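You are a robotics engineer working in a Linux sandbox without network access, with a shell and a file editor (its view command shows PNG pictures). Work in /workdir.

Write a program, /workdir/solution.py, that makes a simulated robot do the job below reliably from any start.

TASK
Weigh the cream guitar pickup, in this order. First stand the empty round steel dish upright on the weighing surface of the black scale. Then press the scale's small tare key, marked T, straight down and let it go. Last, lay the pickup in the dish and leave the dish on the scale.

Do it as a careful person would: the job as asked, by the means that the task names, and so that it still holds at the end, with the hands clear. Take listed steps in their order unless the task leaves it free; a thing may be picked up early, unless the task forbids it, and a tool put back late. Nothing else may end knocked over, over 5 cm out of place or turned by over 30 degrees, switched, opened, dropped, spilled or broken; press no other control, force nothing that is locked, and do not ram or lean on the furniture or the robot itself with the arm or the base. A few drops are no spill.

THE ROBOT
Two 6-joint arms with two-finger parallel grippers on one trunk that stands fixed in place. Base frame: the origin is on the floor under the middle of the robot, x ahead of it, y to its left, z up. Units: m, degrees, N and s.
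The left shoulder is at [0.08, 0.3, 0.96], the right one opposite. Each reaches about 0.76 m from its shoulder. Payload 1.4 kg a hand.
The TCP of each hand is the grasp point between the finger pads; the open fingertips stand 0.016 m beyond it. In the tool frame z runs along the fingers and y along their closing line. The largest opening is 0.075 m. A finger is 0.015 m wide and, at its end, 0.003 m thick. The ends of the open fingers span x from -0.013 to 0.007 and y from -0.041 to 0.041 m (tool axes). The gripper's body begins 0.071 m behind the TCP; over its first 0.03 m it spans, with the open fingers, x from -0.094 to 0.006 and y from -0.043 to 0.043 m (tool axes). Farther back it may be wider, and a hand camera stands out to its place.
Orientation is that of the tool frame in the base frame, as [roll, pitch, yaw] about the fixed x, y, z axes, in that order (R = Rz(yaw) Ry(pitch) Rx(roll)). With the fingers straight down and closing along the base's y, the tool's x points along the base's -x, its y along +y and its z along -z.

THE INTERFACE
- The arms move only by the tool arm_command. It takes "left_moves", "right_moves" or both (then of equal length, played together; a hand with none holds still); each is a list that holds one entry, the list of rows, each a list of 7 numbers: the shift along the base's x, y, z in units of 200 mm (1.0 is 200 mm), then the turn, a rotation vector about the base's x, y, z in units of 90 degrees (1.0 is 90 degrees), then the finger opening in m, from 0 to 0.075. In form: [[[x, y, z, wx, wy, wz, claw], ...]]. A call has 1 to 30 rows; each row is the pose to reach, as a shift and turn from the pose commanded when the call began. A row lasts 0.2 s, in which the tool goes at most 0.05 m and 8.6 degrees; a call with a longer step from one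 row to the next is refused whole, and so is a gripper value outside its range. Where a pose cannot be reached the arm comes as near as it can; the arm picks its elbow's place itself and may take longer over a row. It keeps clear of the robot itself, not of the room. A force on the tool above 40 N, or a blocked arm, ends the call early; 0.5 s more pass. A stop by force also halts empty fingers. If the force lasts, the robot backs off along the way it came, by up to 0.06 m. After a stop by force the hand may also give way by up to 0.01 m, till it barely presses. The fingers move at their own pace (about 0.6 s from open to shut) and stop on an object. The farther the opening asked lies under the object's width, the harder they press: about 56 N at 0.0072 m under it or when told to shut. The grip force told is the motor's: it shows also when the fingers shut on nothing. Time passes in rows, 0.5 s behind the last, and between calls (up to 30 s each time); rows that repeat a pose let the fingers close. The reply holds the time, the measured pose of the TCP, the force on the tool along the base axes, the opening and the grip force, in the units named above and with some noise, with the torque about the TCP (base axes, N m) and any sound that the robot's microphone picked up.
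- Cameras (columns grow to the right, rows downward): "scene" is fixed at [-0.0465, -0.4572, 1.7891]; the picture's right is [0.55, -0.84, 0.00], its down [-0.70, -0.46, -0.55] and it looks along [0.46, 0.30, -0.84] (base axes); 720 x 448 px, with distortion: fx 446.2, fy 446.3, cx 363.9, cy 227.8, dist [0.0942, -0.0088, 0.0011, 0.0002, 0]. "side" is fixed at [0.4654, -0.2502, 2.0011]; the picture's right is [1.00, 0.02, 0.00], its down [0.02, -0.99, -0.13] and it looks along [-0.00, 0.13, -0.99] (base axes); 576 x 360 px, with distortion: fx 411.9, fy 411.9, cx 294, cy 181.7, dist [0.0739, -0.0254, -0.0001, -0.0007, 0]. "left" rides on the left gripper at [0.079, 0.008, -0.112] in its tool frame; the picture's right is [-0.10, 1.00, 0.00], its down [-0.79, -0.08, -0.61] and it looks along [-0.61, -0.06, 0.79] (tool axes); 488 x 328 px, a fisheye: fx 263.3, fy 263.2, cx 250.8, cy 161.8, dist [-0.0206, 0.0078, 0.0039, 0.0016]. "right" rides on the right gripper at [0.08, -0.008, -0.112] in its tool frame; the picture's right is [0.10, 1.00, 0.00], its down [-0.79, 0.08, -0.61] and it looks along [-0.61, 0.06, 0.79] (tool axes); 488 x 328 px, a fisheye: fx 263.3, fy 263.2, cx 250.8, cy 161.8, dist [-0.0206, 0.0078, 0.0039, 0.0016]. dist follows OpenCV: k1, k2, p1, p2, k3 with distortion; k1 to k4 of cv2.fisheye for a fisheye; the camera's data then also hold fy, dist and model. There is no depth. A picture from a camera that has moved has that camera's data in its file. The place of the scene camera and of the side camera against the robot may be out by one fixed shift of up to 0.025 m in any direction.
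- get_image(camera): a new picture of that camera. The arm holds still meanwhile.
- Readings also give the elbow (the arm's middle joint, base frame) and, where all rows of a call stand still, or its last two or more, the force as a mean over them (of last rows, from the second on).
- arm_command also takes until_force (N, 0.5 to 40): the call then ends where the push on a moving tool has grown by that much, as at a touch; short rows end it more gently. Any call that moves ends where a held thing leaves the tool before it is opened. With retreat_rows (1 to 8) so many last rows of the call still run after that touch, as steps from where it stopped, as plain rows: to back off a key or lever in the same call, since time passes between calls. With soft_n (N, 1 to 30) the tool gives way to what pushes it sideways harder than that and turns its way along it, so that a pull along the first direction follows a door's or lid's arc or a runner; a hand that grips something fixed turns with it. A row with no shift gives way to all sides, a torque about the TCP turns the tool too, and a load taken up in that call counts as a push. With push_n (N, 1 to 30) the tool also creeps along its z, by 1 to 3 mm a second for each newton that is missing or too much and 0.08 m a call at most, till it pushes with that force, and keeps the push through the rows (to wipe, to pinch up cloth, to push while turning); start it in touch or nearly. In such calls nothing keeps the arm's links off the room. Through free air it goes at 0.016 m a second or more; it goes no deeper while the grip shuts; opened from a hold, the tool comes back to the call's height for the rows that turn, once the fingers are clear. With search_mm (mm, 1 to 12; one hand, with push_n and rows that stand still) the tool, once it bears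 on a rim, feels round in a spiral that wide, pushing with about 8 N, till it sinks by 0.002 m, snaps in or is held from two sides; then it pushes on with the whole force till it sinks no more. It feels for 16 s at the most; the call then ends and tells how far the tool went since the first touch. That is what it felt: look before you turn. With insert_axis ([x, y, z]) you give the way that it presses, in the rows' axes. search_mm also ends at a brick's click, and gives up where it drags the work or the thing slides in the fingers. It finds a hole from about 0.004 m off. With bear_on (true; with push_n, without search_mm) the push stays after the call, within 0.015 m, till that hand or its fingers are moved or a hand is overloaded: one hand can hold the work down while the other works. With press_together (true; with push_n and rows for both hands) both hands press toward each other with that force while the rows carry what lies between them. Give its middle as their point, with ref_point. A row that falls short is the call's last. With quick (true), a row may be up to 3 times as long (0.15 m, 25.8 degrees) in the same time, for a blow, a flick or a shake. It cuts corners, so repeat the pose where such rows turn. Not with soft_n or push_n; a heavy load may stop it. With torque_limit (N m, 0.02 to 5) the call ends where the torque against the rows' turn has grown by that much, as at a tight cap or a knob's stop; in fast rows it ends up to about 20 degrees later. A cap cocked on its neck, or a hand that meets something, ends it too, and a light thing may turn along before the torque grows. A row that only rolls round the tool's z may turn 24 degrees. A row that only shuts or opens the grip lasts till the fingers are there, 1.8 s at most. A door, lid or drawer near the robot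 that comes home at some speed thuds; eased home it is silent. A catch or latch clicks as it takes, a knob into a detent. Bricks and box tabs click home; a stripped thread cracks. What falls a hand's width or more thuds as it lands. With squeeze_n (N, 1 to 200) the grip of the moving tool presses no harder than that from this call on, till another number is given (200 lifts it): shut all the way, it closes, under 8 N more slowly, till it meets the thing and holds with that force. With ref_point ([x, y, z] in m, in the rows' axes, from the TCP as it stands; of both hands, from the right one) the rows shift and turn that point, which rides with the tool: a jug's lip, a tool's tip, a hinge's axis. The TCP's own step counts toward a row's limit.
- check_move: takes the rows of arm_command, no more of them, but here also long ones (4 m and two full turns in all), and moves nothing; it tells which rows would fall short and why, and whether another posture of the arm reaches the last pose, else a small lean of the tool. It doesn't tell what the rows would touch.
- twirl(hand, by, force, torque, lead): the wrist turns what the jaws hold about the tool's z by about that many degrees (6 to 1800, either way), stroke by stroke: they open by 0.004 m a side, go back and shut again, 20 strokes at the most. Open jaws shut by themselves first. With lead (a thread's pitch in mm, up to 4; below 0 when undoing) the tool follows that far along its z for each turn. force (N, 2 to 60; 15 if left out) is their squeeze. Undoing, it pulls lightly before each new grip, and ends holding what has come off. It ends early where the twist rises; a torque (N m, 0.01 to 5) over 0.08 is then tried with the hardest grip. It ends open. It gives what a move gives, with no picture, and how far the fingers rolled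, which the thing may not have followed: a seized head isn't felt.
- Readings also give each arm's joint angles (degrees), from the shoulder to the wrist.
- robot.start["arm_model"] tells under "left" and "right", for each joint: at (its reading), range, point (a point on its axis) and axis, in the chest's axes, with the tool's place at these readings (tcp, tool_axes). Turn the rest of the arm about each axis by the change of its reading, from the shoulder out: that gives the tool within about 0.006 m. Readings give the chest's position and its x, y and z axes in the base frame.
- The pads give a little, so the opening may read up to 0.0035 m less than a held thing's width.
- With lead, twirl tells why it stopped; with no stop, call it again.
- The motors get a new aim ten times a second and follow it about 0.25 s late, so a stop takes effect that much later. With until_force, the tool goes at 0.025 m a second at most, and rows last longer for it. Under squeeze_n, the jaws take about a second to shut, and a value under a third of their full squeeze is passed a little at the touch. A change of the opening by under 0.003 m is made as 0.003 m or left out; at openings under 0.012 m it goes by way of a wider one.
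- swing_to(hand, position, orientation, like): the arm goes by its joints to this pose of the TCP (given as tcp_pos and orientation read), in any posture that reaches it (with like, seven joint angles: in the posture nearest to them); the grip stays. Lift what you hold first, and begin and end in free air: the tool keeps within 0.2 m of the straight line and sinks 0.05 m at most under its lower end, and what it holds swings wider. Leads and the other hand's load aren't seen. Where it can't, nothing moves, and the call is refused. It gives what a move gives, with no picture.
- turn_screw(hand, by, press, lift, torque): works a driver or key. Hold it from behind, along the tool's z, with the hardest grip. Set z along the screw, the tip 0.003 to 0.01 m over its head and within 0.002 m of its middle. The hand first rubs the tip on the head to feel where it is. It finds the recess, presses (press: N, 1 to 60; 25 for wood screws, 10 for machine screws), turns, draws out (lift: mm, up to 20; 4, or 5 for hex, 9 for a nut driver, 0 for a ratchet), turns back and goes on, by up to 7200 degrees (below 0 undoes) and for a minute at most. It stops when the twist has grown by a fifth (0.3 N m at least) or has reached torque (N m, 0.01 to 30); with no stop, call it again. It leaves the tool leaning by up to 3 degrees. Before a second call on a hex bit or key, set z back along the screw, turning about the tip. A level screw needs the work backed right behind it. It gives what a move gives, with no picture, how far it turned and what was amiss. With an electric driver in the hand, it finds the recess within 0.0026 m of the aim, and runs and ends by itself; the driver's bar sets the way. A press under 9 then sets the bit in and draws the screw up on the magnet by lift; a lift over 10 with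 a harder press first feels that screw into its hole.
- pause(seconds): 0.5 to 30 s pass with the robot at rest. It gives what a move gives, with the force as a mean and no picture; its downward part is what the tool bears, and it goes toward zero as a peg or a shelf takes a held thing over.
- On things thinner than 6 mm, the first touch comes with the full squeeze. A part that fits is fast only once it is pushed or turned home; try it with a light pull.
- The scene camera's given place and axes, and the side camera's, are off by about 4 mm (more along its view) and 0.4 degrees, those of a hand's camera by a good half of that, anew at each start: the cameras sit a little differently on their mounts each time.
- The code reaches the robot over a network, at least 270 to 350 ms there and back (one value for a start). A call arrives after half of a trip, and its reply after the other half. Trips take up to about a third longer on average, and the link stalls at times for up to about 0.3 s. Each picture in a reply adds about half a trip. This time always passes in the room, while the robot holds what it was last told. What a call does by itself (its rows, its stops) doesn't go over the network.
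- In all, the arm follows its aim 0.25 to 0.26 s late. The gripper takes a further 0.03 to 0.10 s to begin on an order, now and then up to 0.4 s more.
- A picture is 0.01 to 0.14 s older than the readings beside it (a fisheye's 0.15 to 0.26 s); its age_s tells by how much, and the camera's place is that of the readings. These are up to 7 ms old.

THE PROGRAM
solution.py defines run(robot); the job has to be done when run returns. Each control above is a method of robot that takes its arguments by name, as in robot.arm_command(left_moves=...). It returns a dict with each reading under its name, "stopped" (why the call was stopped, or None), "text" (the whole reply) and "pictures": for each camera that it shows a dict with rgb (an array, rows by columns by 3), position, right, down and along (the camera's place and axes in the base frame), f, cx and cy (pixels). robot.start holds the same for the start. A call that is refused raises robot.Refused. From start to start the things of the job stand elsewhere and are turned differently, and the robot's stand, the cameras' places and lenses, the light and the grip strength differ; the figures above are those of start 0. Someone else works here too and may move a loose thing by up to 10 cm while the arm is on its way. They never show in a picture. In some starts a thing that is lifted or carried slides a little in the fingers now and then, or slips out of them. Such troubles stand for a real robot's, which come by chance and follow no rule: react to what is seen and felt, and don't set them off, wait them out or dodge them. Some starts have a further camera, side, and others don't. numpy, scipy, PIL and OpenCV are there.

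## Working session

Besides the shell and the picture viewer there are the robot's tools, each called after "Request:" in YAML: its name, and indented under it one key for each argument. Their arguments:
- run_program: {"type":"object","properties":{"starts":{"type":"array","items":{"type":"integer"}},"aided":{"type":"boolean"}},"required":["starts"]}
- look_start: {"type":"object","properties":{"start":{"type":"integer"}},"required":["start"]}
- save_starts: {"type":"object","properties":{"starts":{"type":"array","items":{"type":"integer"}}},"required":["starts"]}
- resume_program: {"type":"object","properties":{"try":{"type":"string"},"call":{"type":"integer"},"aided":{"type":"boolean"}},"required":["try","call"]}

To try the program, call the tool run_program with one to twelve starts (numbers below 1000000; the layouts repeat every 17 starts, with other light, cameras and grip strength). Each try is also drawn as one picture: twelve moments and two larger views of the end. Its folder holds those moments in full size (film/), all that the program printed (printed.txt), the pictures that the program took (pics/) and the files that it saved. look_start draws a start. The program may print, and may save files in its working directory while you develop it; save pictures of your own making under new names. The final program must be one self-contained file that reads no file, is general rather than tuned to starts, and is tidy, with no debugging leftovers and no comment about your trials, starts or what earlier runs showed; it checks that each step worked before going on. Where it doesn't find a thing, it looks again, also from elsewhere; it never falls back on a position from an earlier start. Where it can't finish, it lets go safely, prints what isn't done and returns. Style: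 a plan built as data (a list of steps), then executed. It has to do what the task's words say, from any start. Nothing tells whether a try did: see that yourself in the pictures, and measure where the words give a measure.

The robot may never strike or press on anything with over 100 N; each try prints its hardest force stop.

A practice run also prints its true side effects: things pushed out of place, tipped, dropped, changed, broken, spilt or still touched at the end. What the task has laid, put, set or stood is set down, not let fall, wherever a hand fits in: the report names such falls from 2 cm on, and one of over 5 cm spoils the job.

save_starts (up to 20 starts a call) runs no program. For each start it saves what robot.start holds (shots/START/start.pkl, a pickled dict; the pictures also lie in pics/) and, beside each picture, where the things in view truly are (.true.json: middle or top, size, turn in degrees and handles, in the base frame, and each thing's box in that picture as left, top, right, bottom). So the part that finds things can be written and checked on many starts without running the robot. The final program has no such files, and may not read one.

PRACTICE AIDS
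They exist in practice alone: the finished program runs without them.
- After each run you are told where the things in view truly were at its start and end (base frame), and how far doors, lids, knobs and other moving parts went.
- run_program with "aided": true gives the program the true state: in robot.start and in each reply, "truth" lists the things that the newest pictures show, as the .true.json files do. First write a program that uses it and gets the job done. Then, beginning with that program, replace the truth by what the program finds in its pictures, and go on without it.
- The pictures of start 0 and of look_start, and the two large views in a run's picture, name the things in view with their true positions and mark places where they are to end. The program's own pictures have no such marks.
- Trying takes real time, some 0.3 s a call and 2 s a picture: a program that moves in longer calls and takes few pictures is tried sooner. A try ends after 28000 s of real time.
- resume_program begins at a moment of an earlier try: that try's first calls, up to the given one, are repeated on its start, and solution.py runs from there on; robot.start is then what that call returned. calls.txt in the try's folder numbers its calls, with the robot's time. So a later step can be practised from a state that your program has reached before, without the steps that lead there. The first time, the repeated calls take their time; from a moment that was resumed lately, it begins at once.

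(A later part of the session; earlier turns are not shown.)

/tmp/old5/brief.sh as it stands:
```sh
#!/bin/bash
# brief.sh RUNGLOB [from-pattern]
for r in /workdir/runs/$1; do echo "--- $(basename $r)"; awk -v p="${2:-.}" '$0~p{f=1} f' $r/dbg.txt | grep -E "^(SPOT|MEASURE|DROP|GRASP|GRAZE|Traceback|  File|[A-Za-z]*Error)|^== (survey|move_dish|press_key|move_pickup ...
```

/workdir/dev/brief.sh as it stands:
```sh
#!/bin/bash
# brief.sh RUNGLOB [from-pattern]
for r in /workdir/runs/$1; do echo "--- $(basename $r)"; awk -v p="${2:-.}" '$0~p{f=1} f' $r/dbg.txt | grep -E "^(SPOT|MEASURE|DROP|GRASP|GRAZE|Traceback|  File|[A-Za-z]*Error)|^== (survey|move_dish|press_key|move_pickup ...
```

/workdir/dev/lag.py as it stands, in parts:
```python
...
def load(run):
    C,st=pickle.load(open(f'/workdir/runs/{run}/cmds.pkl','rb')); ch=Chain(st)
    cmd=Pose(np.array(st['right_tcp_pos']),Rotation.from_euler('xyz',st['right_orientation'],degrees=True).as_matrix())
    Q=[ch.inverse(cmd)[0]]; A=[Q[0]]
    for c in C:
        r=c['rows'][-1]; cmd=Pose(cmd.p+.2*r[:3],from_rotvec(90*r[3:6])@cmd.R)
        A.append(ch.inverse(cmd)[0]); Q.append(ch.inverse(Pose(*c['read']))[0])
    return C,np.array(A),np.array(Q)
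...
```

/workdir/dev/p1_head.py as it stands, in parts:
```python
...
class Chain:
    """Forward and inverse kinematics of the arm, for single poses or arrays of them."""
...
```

Request:
run_program:
  starts: [186,188,189,190,191,192]
  aided: true

```text
start 186: the program ran to its end; ended at 877 s after 213 calls; force stops 0; side effects: none; picture: runs/035_start186/film.png
truly, at the start (base frame, m): steel parts dish middle [0.57, -0.362, 0.921], turned -96.0 degrees; bench scale pan top [0.664, -0.02, 0.918], turned -90.0 degrees; bench scale tare button middle [0.56, -0.075, 0.919], slid to -0.0 (shut 0.0, open 0.002); cream humbucker pickup middle [0.693, -0.285, 0.909], turned 90.0 degrees; parts dish top [0.57, -0.362, 0.914], turned -96.0 degrees; bench scale middle [0.646, -0.02, 0.909], turned -90.0 degrees
truly, at the end (base frame, m): steel parts dish middle [0.665, -0.019, 0.939], turned -96.0 degrees; bench scale pan top [0.664, -0.02, 0.918], turned -90.0 degrees; bench scale tare button middle [0.56, -0.075, 0.919], slid to -0.0 (shut 0.0, open 0.002); cream humbucker pickup middle [0.659, -0.023, 0.95], turned -154.0 degrees; parts dish top [0.665, -0.019, 0.932], turned -96.0 degrees; potentiometer middle [0.794, -0.362, 1.073], turned 180.0 degrees; amber control knob middle [0.795, -0.362, 0.993], turned -180.0 degrees; bench scale middle [0.646, -0.02, 0.909], turned -90.0 degrees; potentiometer middle [0.794, -0.265, 1.073], turned 180.0 degrees; neck screw middle [0.778, -0.268, 0.915], turned -171.0 degrees; third second parts cabinet drawer middle [0.813, -0.361, 1.002], slid to 0.0 (shut 0.0, open 0.125); second second parts cabinet drawer middle [0.813, -0.361, 1.075], slid to 0.0 (shut 0.0, open 0.125);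 third left parts cabinet drawer middle [0.813, -0.264, 1.002], slid to 0.0 (shut 0.0, open 0.125); second left parts cabinet drawer middle [0.813, -0.264, 1.075], slid to 0.0 (shut 0.0, open 0.125); bottom second parts cabinet drawer middle [0.813, -0.361, 0.929], slid to 0.0 (shut 0.0, open 0.125); third third parts cabinet drawer middle [0.813, -0.458, 1.002], slid to 0.0 (shut 0.0, open 0.125)
truly, parts that move: bench scale tare button slides from 0 (shut) to 2 (open) mm: -0 at the start, -0 to 2 on the way, -0 at the end; third second parts cabinet drawer slides from 0 (shut) to 125 (open) mm: 0 at the start, 0 to 0 on the way, 0 at the end; second second parts cabinet drawer slides from 0 (shut) to 125 (open) mm: 0 at the start, 0 to 0 on the way, 0 at the end; third left parts cabinet drawer slides from 0 (shut) to 125 (open) mm: 0 at the start, 0 to 0 on the way, 0 at the end; second left parts cabinet drawer slides from 0 (shut) to 125 (open) mm: 0 at the start, 0 to 0 on the way, 0 at the end; bottom left parts cabinet drawer slides from 0 (shut) to 125 (open) mm: 0 at the start, 0 to 0 on the way, 0 at the end; top left parts cabinet drawer slides from 0 (shut) to 125 (open) mm: 0 at the start, 0 to 0 on the way, 0 at the end; bottom second parts cabinet drawer slides from 0 (shut) to 125 (open) mm: 0 at the start, 0 to 0 on the way, 0 at the end
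Trying to lay the pickup in the dish: the move ended early: stopped in row 7 (right hand): the held thing left the tool; the commanded pose is now the measured one.
Trying to lay the pickup in the dish: the move ended early: stopped in row 8 (right hand): the held thing left the tool; the commanded pose is now the measured one.
Trying to lay the pickup in the dish: dropped.
Trying to lay the pickup in the dish: the fingers do not get round the pickup.
Trying to lay the pickup in the dish: dropped.
Trying to lay the pickup in the dish: the pickup is not where it was.
Trying to lay the pickup in the dish: the pickup is nowhere to be seen.
Not done: lay the pickup in the dish

start 188: the program ran to its end; ended at 616 s after 182 calls; force stops 0; side effects: none; picture: runs/035_start188/film.png
truly, at the start (base frame, m): steel parts dish middle [0.636, -0.367, 0.921], turned -14.0 degrees; bench scale pan top [0.608, 0.016, 0.918], turned -90.0 degrees; bench scale tare button middle [0.504, -0.039, 0.919], slid to -0.0 (shut 0.0, open 0.002); cream humbucker pickup middle [0.687, -0.21, 0.909], turned 98.0 degrees; parts dish top [0.636, -0.367, 0.914], turned -14.0 degrees; bench scale middle [0.59, 0.016, 0.909], turned -90.0 degrees
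truly, at the end (base frame, m): steel parts dish middle [0.609, 0.018, 0.939], turned 34.0 degrees; bench scale pan top [0.608, 0.016, 0.918], turned -90.0 degrees; bench scale tare button middle [0.504, -0.039, 0.919], slid to -0.0 (shut 0.0, open 0.002); cream humbucker pickup middle [0.616, 0.026, 0.941], turned 123.0 degrees; parts dish top [0.609, 0.018, 0.932], turned 34.0 degrees; bench scale middle [0.59, 0.016, 0.909], turned -90.0 degrees; potentiometer middle [0.794, -0.362, 1.073], turned 180.0 degrees; amber control knob middle [0.795, -0.362, 0.993], turned -180.0 degrees; third second parts cabinet drawer middle [0.813, -0.361, 1.002], slid to 0.0 (shut 0.0, open 0.125); second second parts cabinet drawer middle [0.813, -0.361, 1.075], slid to 0.0 (shut 0.0, open 0.125); third left parts cabinet drawer middle [0.813, -0.264, 1.002], slid to 0.0 (shut 0.0, open 0.125); second left parts cabinet drawer middle [0.813, -0.264, 1.075], slid to 0.0 (shut 0.0, open 0.125); bottom second parts cabinet drawer middle [0.813, -0.361, 0.929], slid to 0.0 (shut 0.0, open 0.125); third third parts cabinet drawer middle [0.813, -0.458, 1.002], slid to 0.0 (shut 0.0, open 0.125); second third parts cabinet drawer middle [0.813, -0.458, 1.075], slid to 0.0 (shut 0.0, open 0.125); top second parts cabinet drawer middle [0.813, -0.361, 1.148], slid to 0.0 (shut 0.0, open 0.125)
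truly, parts that move: bench scale tare button slides from 0 (shut) to 2 (open) mm: -0 at the start, -0 to 2 on the way, -0 at the end; third second parts cabinet drawer slides from 0 (shut) to 125 (open) mm: 0 at the start, 0 to 0 on the way, 0 at the end; second second parts cabinet drawer slides from 0 (shut) to 125 (open) mm: 0 at the start, 0 to 0 on the way, 0 at the end; third left parts cabinet drawer slides from 0 (shut) to 125 (open) mm: 0 at the start, 0 to 0 on the way, 0 at the end; second left parts cabinet drawer slides from 0 (shut) to 125 (open) mm: 0 at the start, 0 to 0 on the way, 0 at the end; bottom second parts cabinet drawer slides from 0 (shut) to 125 (open) mm: 0 at the start, 0 to 0 on the way, 0 at the end; bottom left parts cabinet drawer slides from 0 (shut) to 125 (open) mm: 0 at the start, 0 to 0 on the way, 0 at the end; top left parts cabinet drawer slides from 0 (shut) to 125 (open) mm: 0 at the start, 0 to 0 on the way, 0 at the end
Trying to lay the pickup in the dish: dropped.
Trying to lay the pickup in the dish: the move ended early: stopped in row 8 (right hand): the held thing left the tool; the commanded pose is now the measured one.
Trying to lay the pickup in the dish: dropped.
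Trying to lay the pickup in the dish: dropped.
Done: the pickup lies in the dish on the tared scale.

start 189: the program ran to its end; ended at 629 s after 163 calls; force stops 1, the hardest at 40 N; side effects: none; picture: runs/035_start189/film.png
truly, at the start (base frame, m): steel parts dish middle [0.536, -0.453, 0.921], turned 103.0 degrees; bench scale pan top [0.608, -0.138, 0.918], turned -90.0 degrees; bench scale tare button middle [0.504, -0.193, 0.919], slid to -0.0 (shut 0.0, open 0.002); cream humbucker pickup middle [0.596, -0.29, 0.909], turned -56.0 degrees; parts dish top [0.536, -0.453, 0.914], turned 103.0 degrees
truly, at the end (base frame, m): steel parts dish middle [0.607, -0.14, 0.939], turned 146.0 degrees; bench scale pan top [0.608, -0.138, 0.918], turned -90.0 degrees; bench scale tare button middle [0.504, -0.193, 0.919], slid to -0.0 (shut 0.0, open 0.002); cream humbucker pickup middle [0.607, -0.137, 0.941], turned 109.0 degrees; parts dish top [0.607, -0.14, 0.932], turned 146.0 degrees; bench scale middle [0.59, -0.138, 0.909], turned -90.0 degrees; amber control knob middle [0.795, -0.362, 0.993], turned -180.0 degrees; black control knob middle [0.794, -0.265, 0.993], turned -180.0 degrees; third second parts cabinet drawer middle [0.813, -0.361, 1.002], slid to 0.0 (shut 0.0, open 0.125); second second parts cabinet drawer middle [0.813, -0.361, 1.075], slid to 0.0 (shut 0.0, open 0.125); third left parts cabinet drawer middle [0.813, -0.264, 1.002], slid to 0.0 (shut 0.0, open 0.125); second left parts cabinet drawer middle [0.813, -0.264, 1.075], slid to 0.0 (shut 0.0, open 0.125); bottom second parts cabinet drawer middle [0.813, -0.361, 0.929], slid to 0.0 (shut 0.0, open 0.125); third third parts cabinet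 drawer middle [0.813, -0.458, 1.002], slid to 0.0 (shut 0.0, open 0.125); top second parts cabinet drawer middle [0.813, -0.361, 1.148], slid to 0.0 (shut 0.0, open 0.125); second third parts cabinet drawer middle [0.813, -0.458, 1.075], slid to 0.0 (shut 0.0, open 0.125)
truly, parts that move: bench scale tare button slides from 0 (shut) to 2 (open) mm: -0 at the start, -0 to 2 on the way, -0 at the end; third second parts cabinet drawer slides from 0 (shut) to 125 (open) mm: 0 at the start, 0 to 0 on the way, 0 at the end; second second parts cabinet drawer slides from 0 (shut) to 125 (open) mm: 0 at the start, 0 to 0 on the way, 0 at the end; third left parts cabinet drawer slides from 0 (shut) to 125 (open) mm: 0 at the start, 0 to 0 on the way, 0 at the end; second left parts cabinet drawer slides from 0 (shut) to 125 (open) mm: 0 at the start, 0 to 0 on the way, 0 at the end; bottom second parts cabinet drawer slides from 0 (shut) to 125 (open) mm: 0 at the start, 0 to 0 on the way, 0 at the end; third third parts cabinet drawer slides from 0 (shut) to 125 (open) mm: 0 at the start, 0 to 0 on the way, 0 at the end; bottom left parts cabinet drawer slides from 0 (shut) to 125 (open) mm: 0 at the start, 0 to 0 on the way, 0 at the end
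Trying to stand the dish on the scale: the dish is not where it was.
Trying to lay the pickup in the dish: dropped.
Trying to lay the pickup in the dish: the move ended early: stopped in row 2 (right hand): the force on the tool passed its limit at 40 N (the readings are from after the stop); the commanded pose is now the measured one.
Trying to lay the pickup in the dish: dropped.
Trying to lay the pickup in the dish: dropped.
Done: the pickup lies in the dish on the tared scale.

start 190: the program ran to its end; ended at 360 s after 133 calls; force stops 0; side effects: none; picture: runs/035_start190/film.png
truly, at the start (base frame, m): steel parts dish middle [0.589, -0.345, 0.921], turned 10.0 degrees; bench scale pan top [0.608, 0.019, 0.918], turned -90.0 degrees; bench scale tare button middle [0.504, -0.036, 0.919], slid to -0.0 (shut 0.0, open 0.002); cream humbucker pickup middle [0.532, -0.194, 0.909], turned 104.0 degrees; parts dish top [0.589, -0.345, 0.914], turned 10.0 degrees; bench scale middle [0.59, 0.019, 0.909], turned -90.0 degrees
truly, at the end (base frame, m): steel parts dish middle [0.609, 0.021, 0.939], turned 66.0 degrees; bench scale pan top [0.608, 0.019, 0.918], turned -90.0 degrees; bench scale tare button middle [0.504, -0.036, 0.919], slid to -0.0 (shut 0.0, open 0.002); cream humbucker pickup middle [0.609, 0.018, 0.941], turned 120.0 degrees; parts dish top [0.609, 0.021, 0.932], turned 66.0 degrees; bench scale middle [0.59, 0.019, 0.909], turned -90.0 degrees; potentiometer middle [0.794, -0.362, 1.073], turned 180.0 degrees; amber control knob middle [0.795, -0.362, 0.993], turned -180.0 degrees; potentiometer middle [0.794, -0.265, 1.073], turned 180.0 degrees; black control knob middle [0.794, -0.265, 0.993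], turned -180.0 degrees; third second parts cabinet drawer middle [0.813, -0.361, 1.002], slid to 0.0 (shut 0.0, open 0.125); second second parts cabinet drawer middle [0.813, -0.361, 1.075], slid to 0.0 (shut 0.0, open 0.125); third left parts cabinet drawer middle [0.813, -0.264, 1.002], slid to 0.0 (shut 0.0, open 0.125); second left parts cabinet drawer middle [0.813, -0.264, 1.075], slid to 0.0 (shut 0.0, open 0.125); bottom second parts cabinet drawer middle [0.813, -0.361, 0.929], slid to 0.0 (shut 0.0, open 0.125); third third parts cabinet drawer middle [0.813, -0.458, 1.002], slid to 0.0 (shut 0.0, open 0.125)
truly, parts that move: bench scale tare button slides from 0 (shut) to 2 (open) mm: -0 at the start, -0 to 2 on the way, -0 at the end; third second parts cabinet drawer slides from 0 (shut) to 125 (open) mm: 0 at the start, 0 to 0 on the way, 0 at the end; second second parts cabinet drawer slides from 0 (shut) to 125 (open) mm: 0 at the start, 0 to 0 on the way, 0 at the end; third left parts cabinet drawer slides from 0 (shut) to 125 (open) mm: 0 at the start, 0 to 0 on the way, 0 at the end; second left parts cabinet drawer slides from 0 (shut) to 125 (open) mm: 0 at the start, 0 to 0 on the way, 0 at the end; bottom second parts cabinet drawer slides from 0 (shut) to 125 (open) mm: 0 at the start, 0 to 0 on the way, 0 at the end; third third parts cabinet drawer slides from 0 (shut) to 125 (open) mm: 0 at the start, 0 to 0 on the way, 0 at the end; bottom left parts cabinet drawer slides from 0 (shut) to 125 (open) mm: 0 at the start, 0 to 0 on the way, 0 at the end
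Trying to lay the pickup in the dish: dropped.
Trying to lay the pickup in the dish: dropped.
Trying to lay the pickup in the dish: dropped.
Done: the pickup lies in the dish on the tared scale.

start 191: the program ran to its end; ended at 538 s after 150 calls; force stops 0; side effects: none; picture: runs/035_start191/film.png
truly, at the start (base frame, m): steel parts dish middle [0.614, -0.358, 0.921], turned 29.0 degrees; bench scale pan top [0.572, -0.02, 0.918], turned -90.0 degrees; bench scale tare button middle [0.468, -0.075, 0.919], slid to -0.0 (shut 0.0, open 0.002); cream humbucker pickup middle [0.501, -0.218, 0.909], turned 178.0 degrees; parts dish top [0.614, -0.358, 0.914], turned 29.0 degrees; bench scale middle [0.554, -0.02, 0.909], turned -90.0 degrees
truly, at the end (base frame, m): steel parts dish middle [0.574, -0.019, 0.939], turned 74.0 degrees; bench scale pan top [0.572, -0.02, 0.918], turned -90.0 degrees; bench scale tare button middle [0.468, -0.075, 0.919], slid to -0.0 (shut 0.0, open 0.002); cream humbucker pickup middle [0.575, -0.019, 0.941], turned -152.0 degrees; parts dish top [0.574, -0.019, 0.932], turned 74.0 degrees; bench scale middle [0.554, -0.02, 0.909], turned -90.0 degrees; amber control knob middle [0.795, -0.362, 0.993], turned -180.0 degrees; black control knob middle [0.794, -0.265, 0.993], turned -180.0 degrees; third second parts cabinet drawer middle [0.813, -0.361, 1.002], slid to 0.0 (shut 0.0, open 0.125); second second parts cabinet drawer middle [0.813, -0.361, 1.075], slid to 0.0 (shut 0.0, open 0.125); third left parts cabinet drawer middle [0.813, -0.264, 1.002], slid to 0.0 (shut 0.0, open 0.125); second left parts cabinet drawer middle [0.813, -0.264, 1.075], slid to 0.0 (shut 0.0, open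 0.125); bottom second parts cabinet drawer middle [0.813, -0.361, 0.929], slid to 0.0 (shut 0.0, open 0.125); third third parts cabinet drawer middle [0.813, -0.458, 1.002], slid to 0.0 (shut 0.0, open 0.125); top second parts cabinet drawer middle [0.813, -0.361, 1.148], slid to 0.0 (shut 0.0, open 0.125); second third parts cabinet drawer middle [0.813, -0.458, 1.075], slid to 0.0 (shut 0.0, open 0.125)
truly, parts that move: bench scale tare button slides from 0 (shut) to 2 (open) mm: -0 at the start, -0 to 2 on the way, -0 at the end; third second parts cabinet drawer slides from 0 (shut) to 125 (open) mm: 0 at the start, 0 to 0 on the way, 0 at the end; second second parts cabinet drawer slides from 0 (shut) to 125 (open) mm: 0 at the start, 0 to 0 on the way, 0 at the end; third left parts cabinet drawer slides from 0 (shut) to 125 (open) mm: 0 at the start, 0 to 0 on the way, 0 at the end; second left parts cabinet drawer slides from 0 (shut) to 125 (open) mm: 0 at the start, 0 to 0 on the way, 0 at the end; bottom second parts cabinet drawer slides from 0 (shut) to 125 (open) mm: 0 at the start, 0 to 0 on the way, 0 at the end; third third parts cabinet drawer slides from 0 (shut) to 125 (open) mm: 0 at the start, 0 to 0 on the way, 0 at the end; bottom left parts cabinet drawer slides from 0 (shut) to 125 (open) mm: 0 at the start, 0 to 0 on the way, 0 at the end
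Trying to lay the pickup in the dish: dropped.
Trying to lay the pickup in the dish: dropped.
Trying to lay the pickup in the dish: dropped.
Trying to lay the pickup in the dish: the move ended early: stopped in row 6 (right hand): the held thing left the tool; the commanded pose is now the measured one.
Done: the pickup lies in the dish on the tared scale.

start 192: the program ran to its end; ended at 470 s after 143 calls; force stops 0; side effects: none; picture: runs/035_start192/film.png
truly, at the start (base frame, m): steel parts dish middle [0.557, -0.399, 0.921], turned 123.0 degrees; bench scale pan top [0.608, 0.012, 0.918], turned -90.0 degrees; bench scale tare button middle [0.504, -0.043, 0.919], slid to -0.0 (shut 0.0, open 0.002); cream humbucker pickup middle [0.625, -0.155, 0.909], turned 149.0 degrees; parts dish top [0.557, -0.399, 0.914], turned 123.0 degrees; bench scale middle [0.59, 0.012, 0.909], turned -90.0 degrees
truly, at the end (base frame, m): steel parts dish middle [0.61, 0.017, 0.939], turned -172.0 degrees; bench scale pan top [0.608, 0.012, 0.918], turned -90.0 degrees; bench scale tare button middle [0.504, -0.043, 0.919], slid to -0.0 (shut 0.0, open 0.002); cream humbucker pickup middle [0.623, 0.026, 0.941], turned 122.0 degrees; parts dish top [0.61, 0.017, 0.932], turned -172.0 degrees; bench scale middle [0.59, 0.012, 0.909], turned -90.0 degrees; amber control knob middle [0.795, -0.362, 0.993], turned -180.0 degrees; potentiometer middle [0.794, -0.362, 1.073], turned 180.0 degrees; potentiometer middle [0.794, -0.265, 1.073], turned 180.0 degrees; black control knob middle [0.794, -0.265, 0.993], turned -180.0 degrees; neck screw middle [0.778, -0.268, 0.915], turned -171.0 degrees; third second parts cabinet drawer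 middle [0.813, -0.361, 1.002], slid to 0.0 (shut 0.0, open 0.125); second second parts cabinet drawer middle [0.813, -0.361, 1.075], slid to 0.0 (shut 0.0, open 0.125); third left parts cabinet drawer middle [0.813, -0.264, 1.002], slid to 0.0 (shut 0.0, open 0.125); bottom second parts cabinet drawer middle [0.813, -0.361, 0.929], slid to 0.0 (shut 0.0, open 0.125); second left parts cabinet drawer middle [0.813, -0.264, 1.075], slid to 0.0 (shut 0.0, open 0.125)
truly, parts that move: bench scale tare button slides from 0 (shut) to 2 (open) mm: -0 at the start, -0 to 2 on the way, -0 at the end; third second parts cabinet drawer slides from 0 (shut) to 125 (open) mm: 0 at the start, 0 to 0 on the way, 0 at the end; second second parts cabinet drawer slides from 0 (shut) to 125 (open) mm: 0 at the start, 0 to 0 on the way, 0 at the end; third left parts cabinet drawer slides from 0 (shut) to 125 (open) mm: 0 at the start, 0 to 0 on the way, 0 at the end; second left parts cabinet drawer slides from 0 (shut) to 125 (open) mm: 0 at the start, 0 to 0 on the way, 0 at the end; bottom left parts cabinet drawer slides from 0 (shut) to 125 (open) mm: 0 at the start, 0 to 0 on the way, 0 at the end; top left parts cabinet drawer slides from 0 (shut) to 125 (open) mm: 0 at the start, 0 to 0 on the way, 0 at the end; third third parts cabinet drawer slides from 0 (shut) to 125 (open) mm: 0 at the start, 0 to 0 on the way, 0 at the end
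Trying to lay the pickup in the dish: dropped.
Trying to lay the pickup in the dish: dropped.
Trying to lay the pickup in the dish: dropped.
Done: the pickup lies in the dish on the tared scale.
```

```bash
cd /workdir/dev; ./brief.sh "035_*" "== move_pickup" | grep -v "^GRASP cost [0-9]" | uniq -c | cut -c5-140
```

```text
  1 --- 035_start186
  1 SPOT pickup [ 691.6 -276.4  903.3] 90.3 score 0.83  ERR [-1.7 -1.5  0. ] true tilt 0
  1 MEASURE #56 pickup score 0.86 [ 693.4 -274.3  903.3] tilt 0.0 ERR [0.1 0.6 0. ] true tilt 0
  1 GRAZE score 0.57 shift in camera axes [-0.5  0.7  0.6]
  1 DROP at [ 659.8 -127.6  989.5] from the dish's middle 118 over the bench 86
  1 == move_pickup TROUBLE the move ended early: stopped in row 7 (right hand): the held thing left the tool; the commanded pose is no
  1 SPOT pickup [ 630.4 -243.   902.7] 75.9 score 0.89  ERR [-0.3 -1.8  0. ] true tilt 0
  1 SPOT pickup [ 630.5 -244.   902.9] 76.2 score 0.72  ERR [ 0.  -2.7  0. ] true tilt 0
  1 MEASURE #74 pickup score 0.84 [ 630.  -241.9  902.9] tilt 0.0 ERR [-0.5 -0.5  0. ] true tilt 0
  1 GRAZE score 0.63 shift in camera axes [-2.7  0.1 -0.8]
  1 == move_pickup TROUBLE the move ended early: stopped in row 8 (right hand): the held thing left the tool; the commanded pose is no
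  1 SPOT pickup [ 592.9 -236.9  902.9] 77.1 score 0.94  ERR [-1.5 -2.2  0. ] true tilt 0
  1 MEASURE #89 pickup score 0.81 [ 592.3 -235.8  902.9] tilt 0.0 ERR [-2.1 -1.1  0. ] true tilt 0
  1 GRAZE score 0.62 shift in camera axes [-2.2 -0.9  0.5]
  1 DROP at [ 618.9 -113.3  992.2] from the dish's middle 111 over the bench 89
  1 DROP gap 0.0
  1 == move_pickup TROUBLE dropped
  1 SPOT pickup [ 634.  -123.4  903.3] -65.6 score 0.72 BACK ERR [ 11.8  -2.7 -11. ] true tilt 17
  1 MEASURE #107 pickup score 0.55 [ 639.3 -120.7  903.3] tilt 0.0 ERR [ 17.3   0.1 -11.6] true tilt 17
  1 GRAZE score 0.57 shift in camera axes [1.1 1.7 3.8]
  1 GRAZE score 0.50 shift in camera axes [2.8 5.9 0.5]
  1 GRAZE score 0.50 shift in camera axes [3.1 5.7 1.2]
  1 == move_pickup TROUBLE the fingers do not get round the pickup
  1 SPOT pickup None
  1 SPOT pickup [ 616.6 -126.3  915.2] -58.2 score 0.90 PROP ERR [-2.7  1.1  0.9] true tilt 15
  1 MEASURE #134 pickup score 0.83 [ 620.  -127.9  914.8] tilt 17.2 ERR [ 0.9 -0.3 -0.3] true tilt 15
  1 GRAZE score 0.61 shift in camera axes [ 2.  -0.8  2.1]
  1 DROP at [ 616.7  -97.3 1004.6] from the dish's middle 98 over the bench 100
  1 DROP gap 0.0
  1 == move_pickup TROUBLE dropped
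  3 SPOT pickup None
  1 SPOT pickup [ 528.4 -238.8  903.1] 127.4 score 0.83 SIDE ERR [ 0.4 -1.7 -9. ] true tilt 91
  1 MEASURE #162 pickup score 0.71 [ 529.4 -240.9  903.1] tilt 0.0 ERR [ 1.4 -3.8 -9. ] true tilt 91
  1 MEASURE #170 dish score 0.52 [663.8 -12.9 922.6] tilt 1.2 ERR [ 0.5 -2.3  1.5] true tilt 0
  1 SPOT dish [660.2 -10.4 921.1] 0.0 score 0.47  ERR [-2.6 -0.   0. ] true tilt 0
  1 SPOT pickup None
  1 SPOT pickup [561.1 -22.6 921.3] 88.7 score 0.56  ERR [-95.7  -7.7 -23. ] true tilt 91
  1 SPOT pickup [551.  -22.8 921.6] 88.3 score 0.47  ERR [-105.6   -7.8  -23. ] true tilt 91
  1 SPOT pickup [550.  -23.1 921.6] 88.4 score 0.47  ERR [-106.7   -8.1  -23. ] true tilt 91
  1 == move_pickup TROUBLE the pickup is not where it was
  9 SPOT pickup None
  1 == move_pickup TROUBLE the pickup is nowhere to be seen
  1 --- 035_start188
  1 SPOT pickup [ 681.5 -204.8  900.4] 98.2 score 0.67  ERR [-1.  -2.9  0. ] true tilt 0
  1 MEASURE #57 pickup score 0.75 [ 681.1 -204.1  900.4] tilt 0.0 ERR [-1.4 -2.3  0. ] true tilt 0
  1 GRAZE score 0.45 shift in camera axes [ 2.3  0.2 -0.1]
  1 DROP at [ 609.4  -64.5 1003. ] from the dish's middle 83 over the bench 103
  1 DROP gap 0.0
  1 == move_pickup TROUBLE dropped
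  2 SPOT pickup None
  1 SPOT pickup [ 627.  -197.   899.9] 60.6 score 0.91 BACK ERR [-0.4 -2.9  0. ] true tilt 180
  1 MEASURE #83 pickup score 0.86 [ 628.1 -197.5  899.9] tilt 0.0 ERR [ 0.8 -3.9  0.1] true tilt 180
  1 == move_pickup TROUBLE the move ended early: stopped in row 8 (right hand): the held thing left the tool; the commanded pose is no
  1 SPOT pickup [ 613.9 -221.7  899.8] 25.4 score 0.91 BACK ERR [ 1.6 -1.1  0. ] true tilt 180
  1 MEASURE #96 pickup score 0.88 [ 610.6 -223.4  899.8] tilt 0.0 ERR [-1.7 -2.8  0. ] true tilt 180
  1 DROP at [600.3 -76.3 987.2] from the dish's middle 95 over the bench 87
  1 DROP gap 0.0
  1 == move_pickup TROUBLE dropped
  1 SPOT pickup [ 628.2 -138.1  899.8] 64.4 score 0.86  ERR [-2.  -1.6  0. ] true tilt 0
  1 SPOT pickup [ 628.4 -137.5  899.8] 65.3 score 0.90  ERR [-1.8 -1.   0. ] true tilt 0
  1 MEASURE #118 pickup score 0.84 [ 629.4 -136.4  899.8] tilt 0.0 ERR [-0.8  0.1  0. ] true tilt 0
  1 GRAZE score 0.56 shift in camera axes [-0.9  1.3  1. ]
  1 DROP at [588.9 -66.  993.5] from the dish's middle 87 over the bench 94
  1 DROP gap 0.0
  1 == move_pickup TROUBLE dropped
  1 SPOT pickup [ 573.3 -213.2  900.2] -84.0 score 0.88 BACK ERR [ 0.2 -2.5  0. ] true tilt 180
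  1 SPOT pickup [ 571.9 -212.3  900.2] -85.0 score 0.92 BACK ERR [-1.2 -1.6  0. ] true tilt 180
  1 MEASURE #147 pickup score 0.86 [ 568.5 -210.6  900.2] tilt 0.0 ERR [-4.7  0.   0. ] true tilt 180
  1 GRAZE score 0.84 shift in camera axes [-2.1 -1.1  1.5]
  1 MEASURE #161 dish score 0.49 [605.2  29.9 918.6] tilt 2.2 ERR [0.9 3.9 0.4] true tilt 0
  1 SPOT dish [603.8  22.  918.5] 0.0 score 0.47  ERR [ 0.5 -3.7  0. ] true tilt 0
  1 SPOT pickup None
  1 SPOT pickup [513.1 101.8 918.7] 176.2 score 0.56 BACK ERR [-96.6  68.  -14. ] true tilt 180
  1 SPOT pickup None
  1 --- 035_start189
  1 SPOT pickup [ 577.8 -297.   902.1] 123.1 score 0.81  ERR [ 0.7 -1.4  0. ] true tilt 0
  1 MEASURE #60 pickup score 0.90 [ 578.5 -293.3  902.1] tilt 0.0 ERR [1.4 2.3 0. ] true tilt 0
  1 DROP at [ 559.2 -236.   995.8] from the dish's middle 96 over the bench 94
  1 DROP gap 0.0
  1 == move_pickup TROUBLE dropped
  1 == move_pickup TROUBLE the move ended early: stopped in row 2 (right hand): the force on the tool passed its limit at 40 N (the re
  1 SPOT pickup [ 545.3 -254.5  903.3] 13.3 score 0.93  ERR [ 1.  -0.6  0. ] true tilt 0
  1 MEASURE #77 pickup score 0.91 [ 545.5 -253.   903.3] tilt 0.0 ERR [ 1.3  0.7 -0.6] true tilt 0
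  1 DROP at [ 537.8 -235.6 1017. ] from the dish's middle 105 over the bench 113
  1 DROP gap 0.0
  1 == move_pickup TROUBLE dropped
  1 SPOT pickup [ 557.2 -347.9  904.2] 157.6 score 0.70 BACK ERR [12.   6.8  0. ] true tilt 180
  1 SPOT pickup [ 545.  -357.9  904.9] -176.0 score 0.90 BACK ERR [ 0.6 -3.   0. ] true tilt 180
  1 MEASURE #98 pickup score 0.88 [ 541.9 -356.5  904.9] tilt 0.0 ERR [-2.5 -1.6  0. ] true tilt 180
  1 DROP at [ 568.3 -233.   989.7] from the dish's middle 90 over the bench 85
  1 DROP gap 0.0
  1 == move_pickup TROUBLE dropped
  5 SPOT pickup None
  1 SPOT pickup [ 595.7 -363.   905.7] 95.2 score 0.90 BACK ERR [1.4 1.  0. ] true tilt 180
  1 MEASURE #130 pickup score 0.88 [ 594.2 -363.   905.7] tilt 0.0 ERR [-0.1  1.   0. ] true tilt 180
  1 GRAZE score 0.84 shift in camera axes [ 1.1 -0.2  1.4]
  1 MEASURE #145 dish score 0.58 [ 593.1 -142.3  919.2] tilt 0.9 ERR [ 3.2  1.4 -4.5] true tilt 0
  1 SPOT dish [ 587.5 -143.4  924. ] 0.0 score 0.53  ERR [-1.6 -0.7  0. ] true tilt 0
  2 SPOT pickup None
  1 --- 035_start190
  1 SPOT pickup [ 541.8 -194.9  904.4] 103.5 score 0.88  ERR [-0.4 -1.9  0. ] true tilt 0
  1 MEASURE #55 pickup score 0.69 [ 539.8 -194.8  904.4] tilt 0.0 ERR [-2.8 -2.   0.6] true tilt 0
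  1 GRAZE score 0.64 shift in camera axes [ 0.5 -1.2  2.9]
  1 DROP at [579.8 -85.4 998. ] from the dish's middle 111 over the bench 94
  1 DROP gap 0.0
  1 == move_pickup TROUBLE dropped
  1 SPOT pickup [574.8 -95.4 913.7] -63.3 score 0.79 PROP ERR [-0.4  0.1 -0.4] true tilt 15
  1 MEASURE #73 pickup score 0.80 [577.2 -95.6 913.8] tilt 15.1 ERR [ 1.8  0.  -0.4] true tilt 15
  1 GRAZE score 0.53 shift in camera axes [3.4 0.  0.2]
  1 DROP at [ 563.5  -75.5 1033.3] from the dish's middle 109 over the bench 129
  1 DROP gap 0.0
  1 == move_pickup TROUBLE dropped
  1 SPOT pickup [ 566.2 -101.6  911.4] -58.5 score 0.83 PROP ERR [ 3.  -0.9 -1.2] true tilt 14
  1 MEASURE #92 pickup score 0.58 [ 566.2 -103.5  911. ] tilt 13.7 ERR [ 3.1 -2.9 -1.6] true tilt 14
  1 DROP at [551.4 -51.7 985. ] from the dish's middle 98 over the bench 82
  1 DROP gap 0.0
  1 == move_pickup TROUBLE dropped
  1 SPOT pickup [552.6 -52.  921.6] 153.9 score 0.84  ERR [ 2.3 -0.4 -2. ] true tilt 2
  1 MEASURE #110 pickup score 0.84 [552.4 -47.6 921.6] tilt 0.0 ERR [ 1.9  4.2 -2.4] true tilt 2
  1 GRAZE score 0.73 shift in camera axes [ 1.3  1.7 -1.3]
  1 MEASURE #120 dish score 0.58 [622.6  21.5 922.9] tilt 1.5 ERR [ 1.6 -0.2  0.9] true tilt 0
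  1 SPOT dish [627.3  28.6 922.2] 0.0 score 0.54  ERR [6.8 6.4 0. ] true tilt 0
  1 SPOT pickup [623.4  21.8 936.2] 121.7 score 0.82  ERR [2.9 2.3 0.2] true tilt 0
  1 --- 035_start191
  1 SPOT pickup [ 502.4 -218.8  900.3] -1.9 score 0.93  ERR [-0.2 -2.3  0. ] true tilt 0
  1 MEASURE #60 pickup score 0.84 [ 502.7 -217.3  900.3] tilt 0.0 ERR [ 0.1 -0.8  0. ] true tilt 0
  1 DROP at [ 541.6 -111.8  993.4] from the dish's middle 97 over the bench 93
  1 DROP gap 0.0
  1 == move_pickup TROUBLE dropped
  1 SPOT pickup [ 540.2 -169.7  900.3] -178.6 score 0.87 BACK ERR [ 0.7 -1.2  0. ] true tilt 180
  1 SPOT pickup [ 542.  -171.9  900.3] -178.7 score 0.90 BACK ERR [ 2.5 -3.4  0. ] true tilt 180
  1 MEASURE #78 pickup score 0.90 [ 541.8 -171.7  900.3] tilt 0.0 ERR [ 2.3 -3.2  0. ] true tilt 180
  1 DROP at [ 539.  -109.8 1002.6] from the dish's middle 96 over the bench 102
  1 DROP gap 0.0
  1 == move_pickup TROUBLE dropped
  1 SPOT pickup [ 558.6 -149.2  900.3] 45.1 score 0.95  ERR [ 0.1 -1.8  0. ] true tilt 0
  1 MEASURE #94 pickup score 0.90 [ 560.7 -148.1  900.3] tilt 0.0 ERR [ 2.6  0.  -0.9] true tilt 0
  1 DROP at [ 543.7 -105.4 1032.2] from the dish's middle 91 over the bench 131
  1 DROP gap 0.0
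  1 == move_pickup TROUBLE dropped
  1 SPOT pickup [ 555.1 -148.4  900.9] -128.3 score 0.82 BACK ERR [ 2.4 -1.2  0. ] true tilt 180
  1 MEASURE #111 pickup score 0.79 [ 554.7 -150.7  900.9] tilt 0.0 ERR [ 1.5 -3.4  0.5] true tilt 180
  1 == move_pickup TROUBLE the move ended early: stopped in row 6 (right hand): the held thing left the tool; the commanded pose is no
  1 SPOT pickup [ 549.3 -154.1  900.4] -130.0 score 0.80 BACK ERR [ 1.1 -0.8  0. ] true tilt 180
  1 MEASURE #124 pickup score 0.78 [ 549.7 -156.5  900.4] tilt 0.0 ERR [ 0.9 -3.   0.5] true tilt 180
  1 MEASURE #133 dish score 0.52 [575.9 -20.3 919.2] tilt 1.6 ERR [-1.5 -2.2  1.3] true tilt 0
  1 SPOT dish [577.9 -22.2 918.2] 0.0 score 0.56  ERR [ 0.7 -3.   0. ] true tilt 0
  2 SPOT pickup None
  1 --- 035_start192
  1 SPOT pickup [ 615.9 -150.1  902.7] 149.2 score 0.85  ERR [ 1.5 -1.4  0. ] true tilt 0
  1 MEASURE #59 pickup score 0.84 [ 615.8 -151.3  902.7] tilt 0.0 ERR [ 1.4 -2.5  0. ] true tilt 0
  1 DROP at [586.2 -91.5 987.1] from the dish's middle 112 over the bench 84
  1 DROP gap 0.0
  1 == move_pickup TROUBLE dropped
  1 SPOT pickup [ 565.1 -123.3  903.1] 39.8 score 0.78  ERR [ 0.1 -1.5  0. ] true tilt 0
  1 MEASURE #76 pickup score 0.79 [ 567.7 -119.9  903.1] tilt 0.0 ERR [ 3.1  2.  -1.3] true tilt 0
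  1 DROP at [ 566.7  -67.  1007.1] from the dish's middle 93 over the bench 103
  1 DROP gap 0.0
  1 == move_pickup TROUBLE dropped
  1 SPOT pickup [ 590.9 -197.9  905.1] 132.7 score 0.87 BACK ERR [-0.2 -1.3  0. ] true tilt 180
  1 SPOT pickup [ 592.5 -199.4  905.1] -47.3 score 0.91 BACK ERR [ 1.4 -2.8  0. ] true tilt 180
  1 MEASURE #94 pickup score 0.85 [ 592.5 -199.3  905.1] tilt 0.0 ERR [ 1.4 -2.8  0. ] true tilt 180
  1 DROP at [570.2 -92.7 987.7] from the dish's middle 116 over the bench 83
  1 DROP gap 0.0
  1 == move_pickup TROUBLE dropped
  1 SPOT pickup [565.9 -94.  905.3] 172.3 score 0.79 BACK ERR [ 1.4 -1.2  0. ] true tilt 180
  1 MEASURE #112 pickup score 0.84 [565.7 -91.9 905.3] tilt 0.0 ERR [1.2 1.  0. ] true tilt 180
  1 GRAZE score 0.78 shift in camera axes [0.9 0.5 2.7]
  1 MEASURE #126 dish score 0.57 [601.8  24.5 920.5] tilt 0.6 ERR [ 3.8  4.  -2.8] true tilt 0
  1 SPOT dish [594.8  19.  923.6] 0.0 score 0.47  ERR [-4.1 -0.7  0. ] true tilt 0
  2 SPOT pickup None
```

```bash
cd /workdir/runs/035_start189; grep -n -B9 -A8 "passed its limit" dbg.txt | head -40 | cut -c1-230; ls pics | tr '\n' ' '; ls film | tr '\n' ' '
```

```text
109-DROP gap 0.0
110-== move_pickup TROUBLE dropped
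111-== recover
112-== let_go
113-  #69 t187 n1 g[ 554.7 -232.4 1024.2] e[ 0.2 -0.4 -2. ] a0.3 F[-1.2 -0.5 -2. ] gap 0.0/43   
114-  #70 t189 n3 g[ 554.7 -232.4 1024.2] e[ 0.2 -0.8  2.1] a0.3 F[-4.6 -1.4 -3.6] gap 10.9/0   
115-  #71 t191 n1 g[ 554.9 -233.3 1026.3] e[ 0.3 -0.2 -2.6] a0.3 F[4.9 1.6 2.1] gap 10.9/0   
116-  #72 t193 n8 g[ 534.2 -225.2 1069.1] e[ 44.2  11.5 -56.9] a1.5 F[ -9.5  -4.9 -12.1] gap 10.9/0   
117-== move_pickup
118:== move_pickup TROUBLE the move ended early: stopped in row 2 (right hand): the force on the tool passed its limit at 40 N (the readings are from after the stop); the commanded pose is now the measured one
119-== recover
120-== move_pickup
121-  #74 t198 n11 g[ 509.  -242.8 1025.2] e[-7.4 -2.1  6.5] a0.8 F[4.5 0.9 1.6] gap 74.5/0   stops so far: 1, the hardest at 40 N
122-LOOK #75 scale_seen True weight False q [-0.6 -0.7  1.3  3.7 -0.5 -2.4] scale [ 574.6 -144.5  903.3] -1.2 slack [1.2 0.1 0.3]
123-SPOT pickup [ 545.3 -254.5  903.3] 13.3 score 0.93  ERR [ 1.  -0.6  0. ] yaw -0.5 true tilt 0
124-GRASP cost 5.7 Grip(name='pickup', opening=0.058, least_gap=0.031, most_gap=0.04, release=0.011, weight=1.2)
125-== take
126-== approach
000_left.json 000_left.png 000_right.json 000_right.png 000_scene.json 000_scene.png 000_side.json 000_side.png 006_right.json 006_right.png 009_right.json 009_right.png 012_right.json 012_right.png 015_right.json 015_right.png 018_right.json 018_right.png 021_right.json 021_right.png 024_right.json 024_right.png 026_right.json 026_right.png 029_right.json 029_right.png 040_right.json 040_right.png 044_right.json 044_right.png 057_right.json 057_right.png 059_right.json 059_right.png 063_right.json 063_right.png 074_right.json 074_right.png 076_right.json 076_right.png 079_right.json 079_right.png 097_right.json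 097_right.png 100_right.json 100_right.png 119_right.json 119_right.png 122_right.json 122_right.png 125_right.json 125_right.png 144_right.json 144_right.png 147_scene.json 147_scene.png 148_side.json 148_side.png 150_right.json 150_right.png 153_right.json 153_right.png 156_right.json 156_right.png 159_right.json 159_right.png 161_right.json 161_right.png 164_right.json 164_right.png 169_right.json 169_right.png 180_right.json 180_right.png 191_right.json 191_right.png 193_right.json 193_right.png 196_right.json 196_right.png 199_right.json 199_right.png 00_0s.png 01_37s.png 02_58s.png 03_90s.png 04_112s.png 05_148s.png 06_187s.png 07_235s.png 08_319s.png 09_410s.png 10_504s.png 11_629s.png 
```

```bash
cd /workdir/runs/035_start189; sed -n 98,109p dbg.txt | cut -c1-200; sed -n 66,78p calls.txt | cut -c1-260; cd /workdir/dev; python3 - <<'EOF'
from lib import *
C,start=pickle.load(open('/workdir/runs/035_start189/cmds.pkl','rb'))
ch=Chain(start); print(ch.low,ch.high)
for c in C:
    if 64<=c['n']<=74: print(c['n'],c['rows'][-1],c['joints'],c['read'][0],c['T'])
EOF
```

```text
 settle 1.9 trim [0. 0. 0. 0. 0. 0.] q [ 10.1  44.5  54.4  58.3 126.3  62.1]
  #62 t172 n4 g[ 574.9 -288.   921.6] e[-0.4  0.9 -0.1] a0.2 F[-1.6 -1.1  1.9] gap 57.7/0   
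 settle 0.9 trim [0. 0. 0. 0. 0. 0.] q [  9.3  44.9  58.4  53.3 126.1  61.3]
  #63 t174 n3 g[ 574.9 -288.   921.6] e[ 0.6  1.  -0.1] a0.1 F[-5.1 -0.6  0.1] gap 34.3/57   
  #64 t177 n6 g[ 567.5 -274.9  961.5] e[-0.1  0.9  7.5] a0.7 F[-3.2 -2.3 -2.5] gap 34.3/57   
  #65 t179 n3 g[ 567.5 -274.9  961.5] e[-0.8  0.4 -1.5] a0.4 F[-2.8 -2.  -1.4] gap 34.3/57   
 settle 1.7 trim [ 0.  -0.4 -0.3 -0.2  0.3 -0. ] q [ 10.9  44.4  50.2  63.1 126.4  63. ]
DROP at [ 559.2 -236.   995.8] from the dish's middle 96 over the bench 94
  #66 t182 n7 g[ 554.8 -232.1 1015.7] e[-1.7 -0.9  2.3] a0.2 F[-2.7 -0.8 -4.1] gap 34.3/57   
  #67 t184 n3 g[ 554.8 -232.1 1015.7] e[-0.1 -0.2  7.5] a0.7 F[-1.9 -1.6 -2.3] gap 42.5/0   
  #68 t186 n3 g[ 554.8 -232.1 1015.7] e[-0.2 -0.3  8.5] a0.9 F[-3.6 -1.  -2.5] gap 0.0/43   
DROP gap 0.0
66 181.5 s arm_command
67 183.5 s arm_command
68 185.7 s arm_command
69 187.2 s arm_command
70 189.2 s arm_command
71 190.6 s arm_command
72 193.4 s arm_command
73 194.7 s arm_command
74 198.3 s arm_command
75 198.6 s get_image
76 211.2 s arm_command
77 211.5 s get_image
78 215.2 s arm_command
[-148.    -88.     20.77  -88.      2.   -118.  ] [173. 118. 175.  88. 178. 118.]
64 [ 11.04  43.35  49.53  63.06 127.27  63.32] [10.9, 44.0, 0.0, 49.1, 63.8, 126.4, 63.3] [ 0.59 -0.27  0.98] [0.07, -0.04, 0.03]
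65 [ 10.88  44.51  50.13  62.46 127.27  62.86] [10.9, 44.3, 0.0, 50.4, 62.9, 126.4, 63.0] [ 0.59 -0.27  0.97] [0.09, 0.0, 0.02]
66 [ 14.04  41.68  38.95  70.66 118.25  49.21] [13.9, 42.5, 0.0, 39.2, 71.1, 118.2, 49.3] [ 0.57 -0.22  1.03] [0.05, -0.05, -0.02]
67 [ 14.04  41.68  38.95  70.66 118.25  49.21] [13.9, 42.4, 0.0, 38.4, 71.2, 118.2, 49.4] [ 0.57 -0.22  1.03] [0.04, 0.0, 0.0]
68 [ 14.04  41.68  38.95  70.66 118.25  49.21] [13.9, 42.4, 0.0, 38.2, 71.3, 118.2, 49.4] [ 0.57 -0.22  1.03] [0.04, 0.0, -0.01]
69 [ 13.88  42.3   38.39  71.17 118.26  49.35] [13.8, 42.4, 0.0, 38.7, 71.0, 118.2, 49.4] [ 0.57 -0.22  1.03] [0.02, 0.0, -0.01]
70 [ 13.88  42.3   38.39  71.17 118.26  49.35] [13.8, 42.3, 0.0, 37.9, 71.4, 118.2, 49.4] [ 0.57 -0.22  1.03] [0.0, -0.07, -0.01]
71 [ 13.77  42.26  38.01  71.35 118.23  49.37] [13.7, 42.5, 0.0, 38.1, 71.3, 118.2, 49.4] [ 0.57 -0.23  1.03] [0.02, 0.06, 0.0]
72 [ 15.55  50.56  22.27  86.5  119.19  51.32] [15.4, 51.7, 0.0, 24.7, 74.7, 118.9, 51.2] [ 0.6  -0.2   1.02] [0.43, -1.38, 0.03]
74 [ 7.59 36.94 43.5  75.3  90.19  2.1 ] [7.7, 37.0, 0.0, 42.4, 77.1, 90.7, 2.5] [ 0.52 -0.24  1.04] [-0.01, 0.02, -0.02]
```

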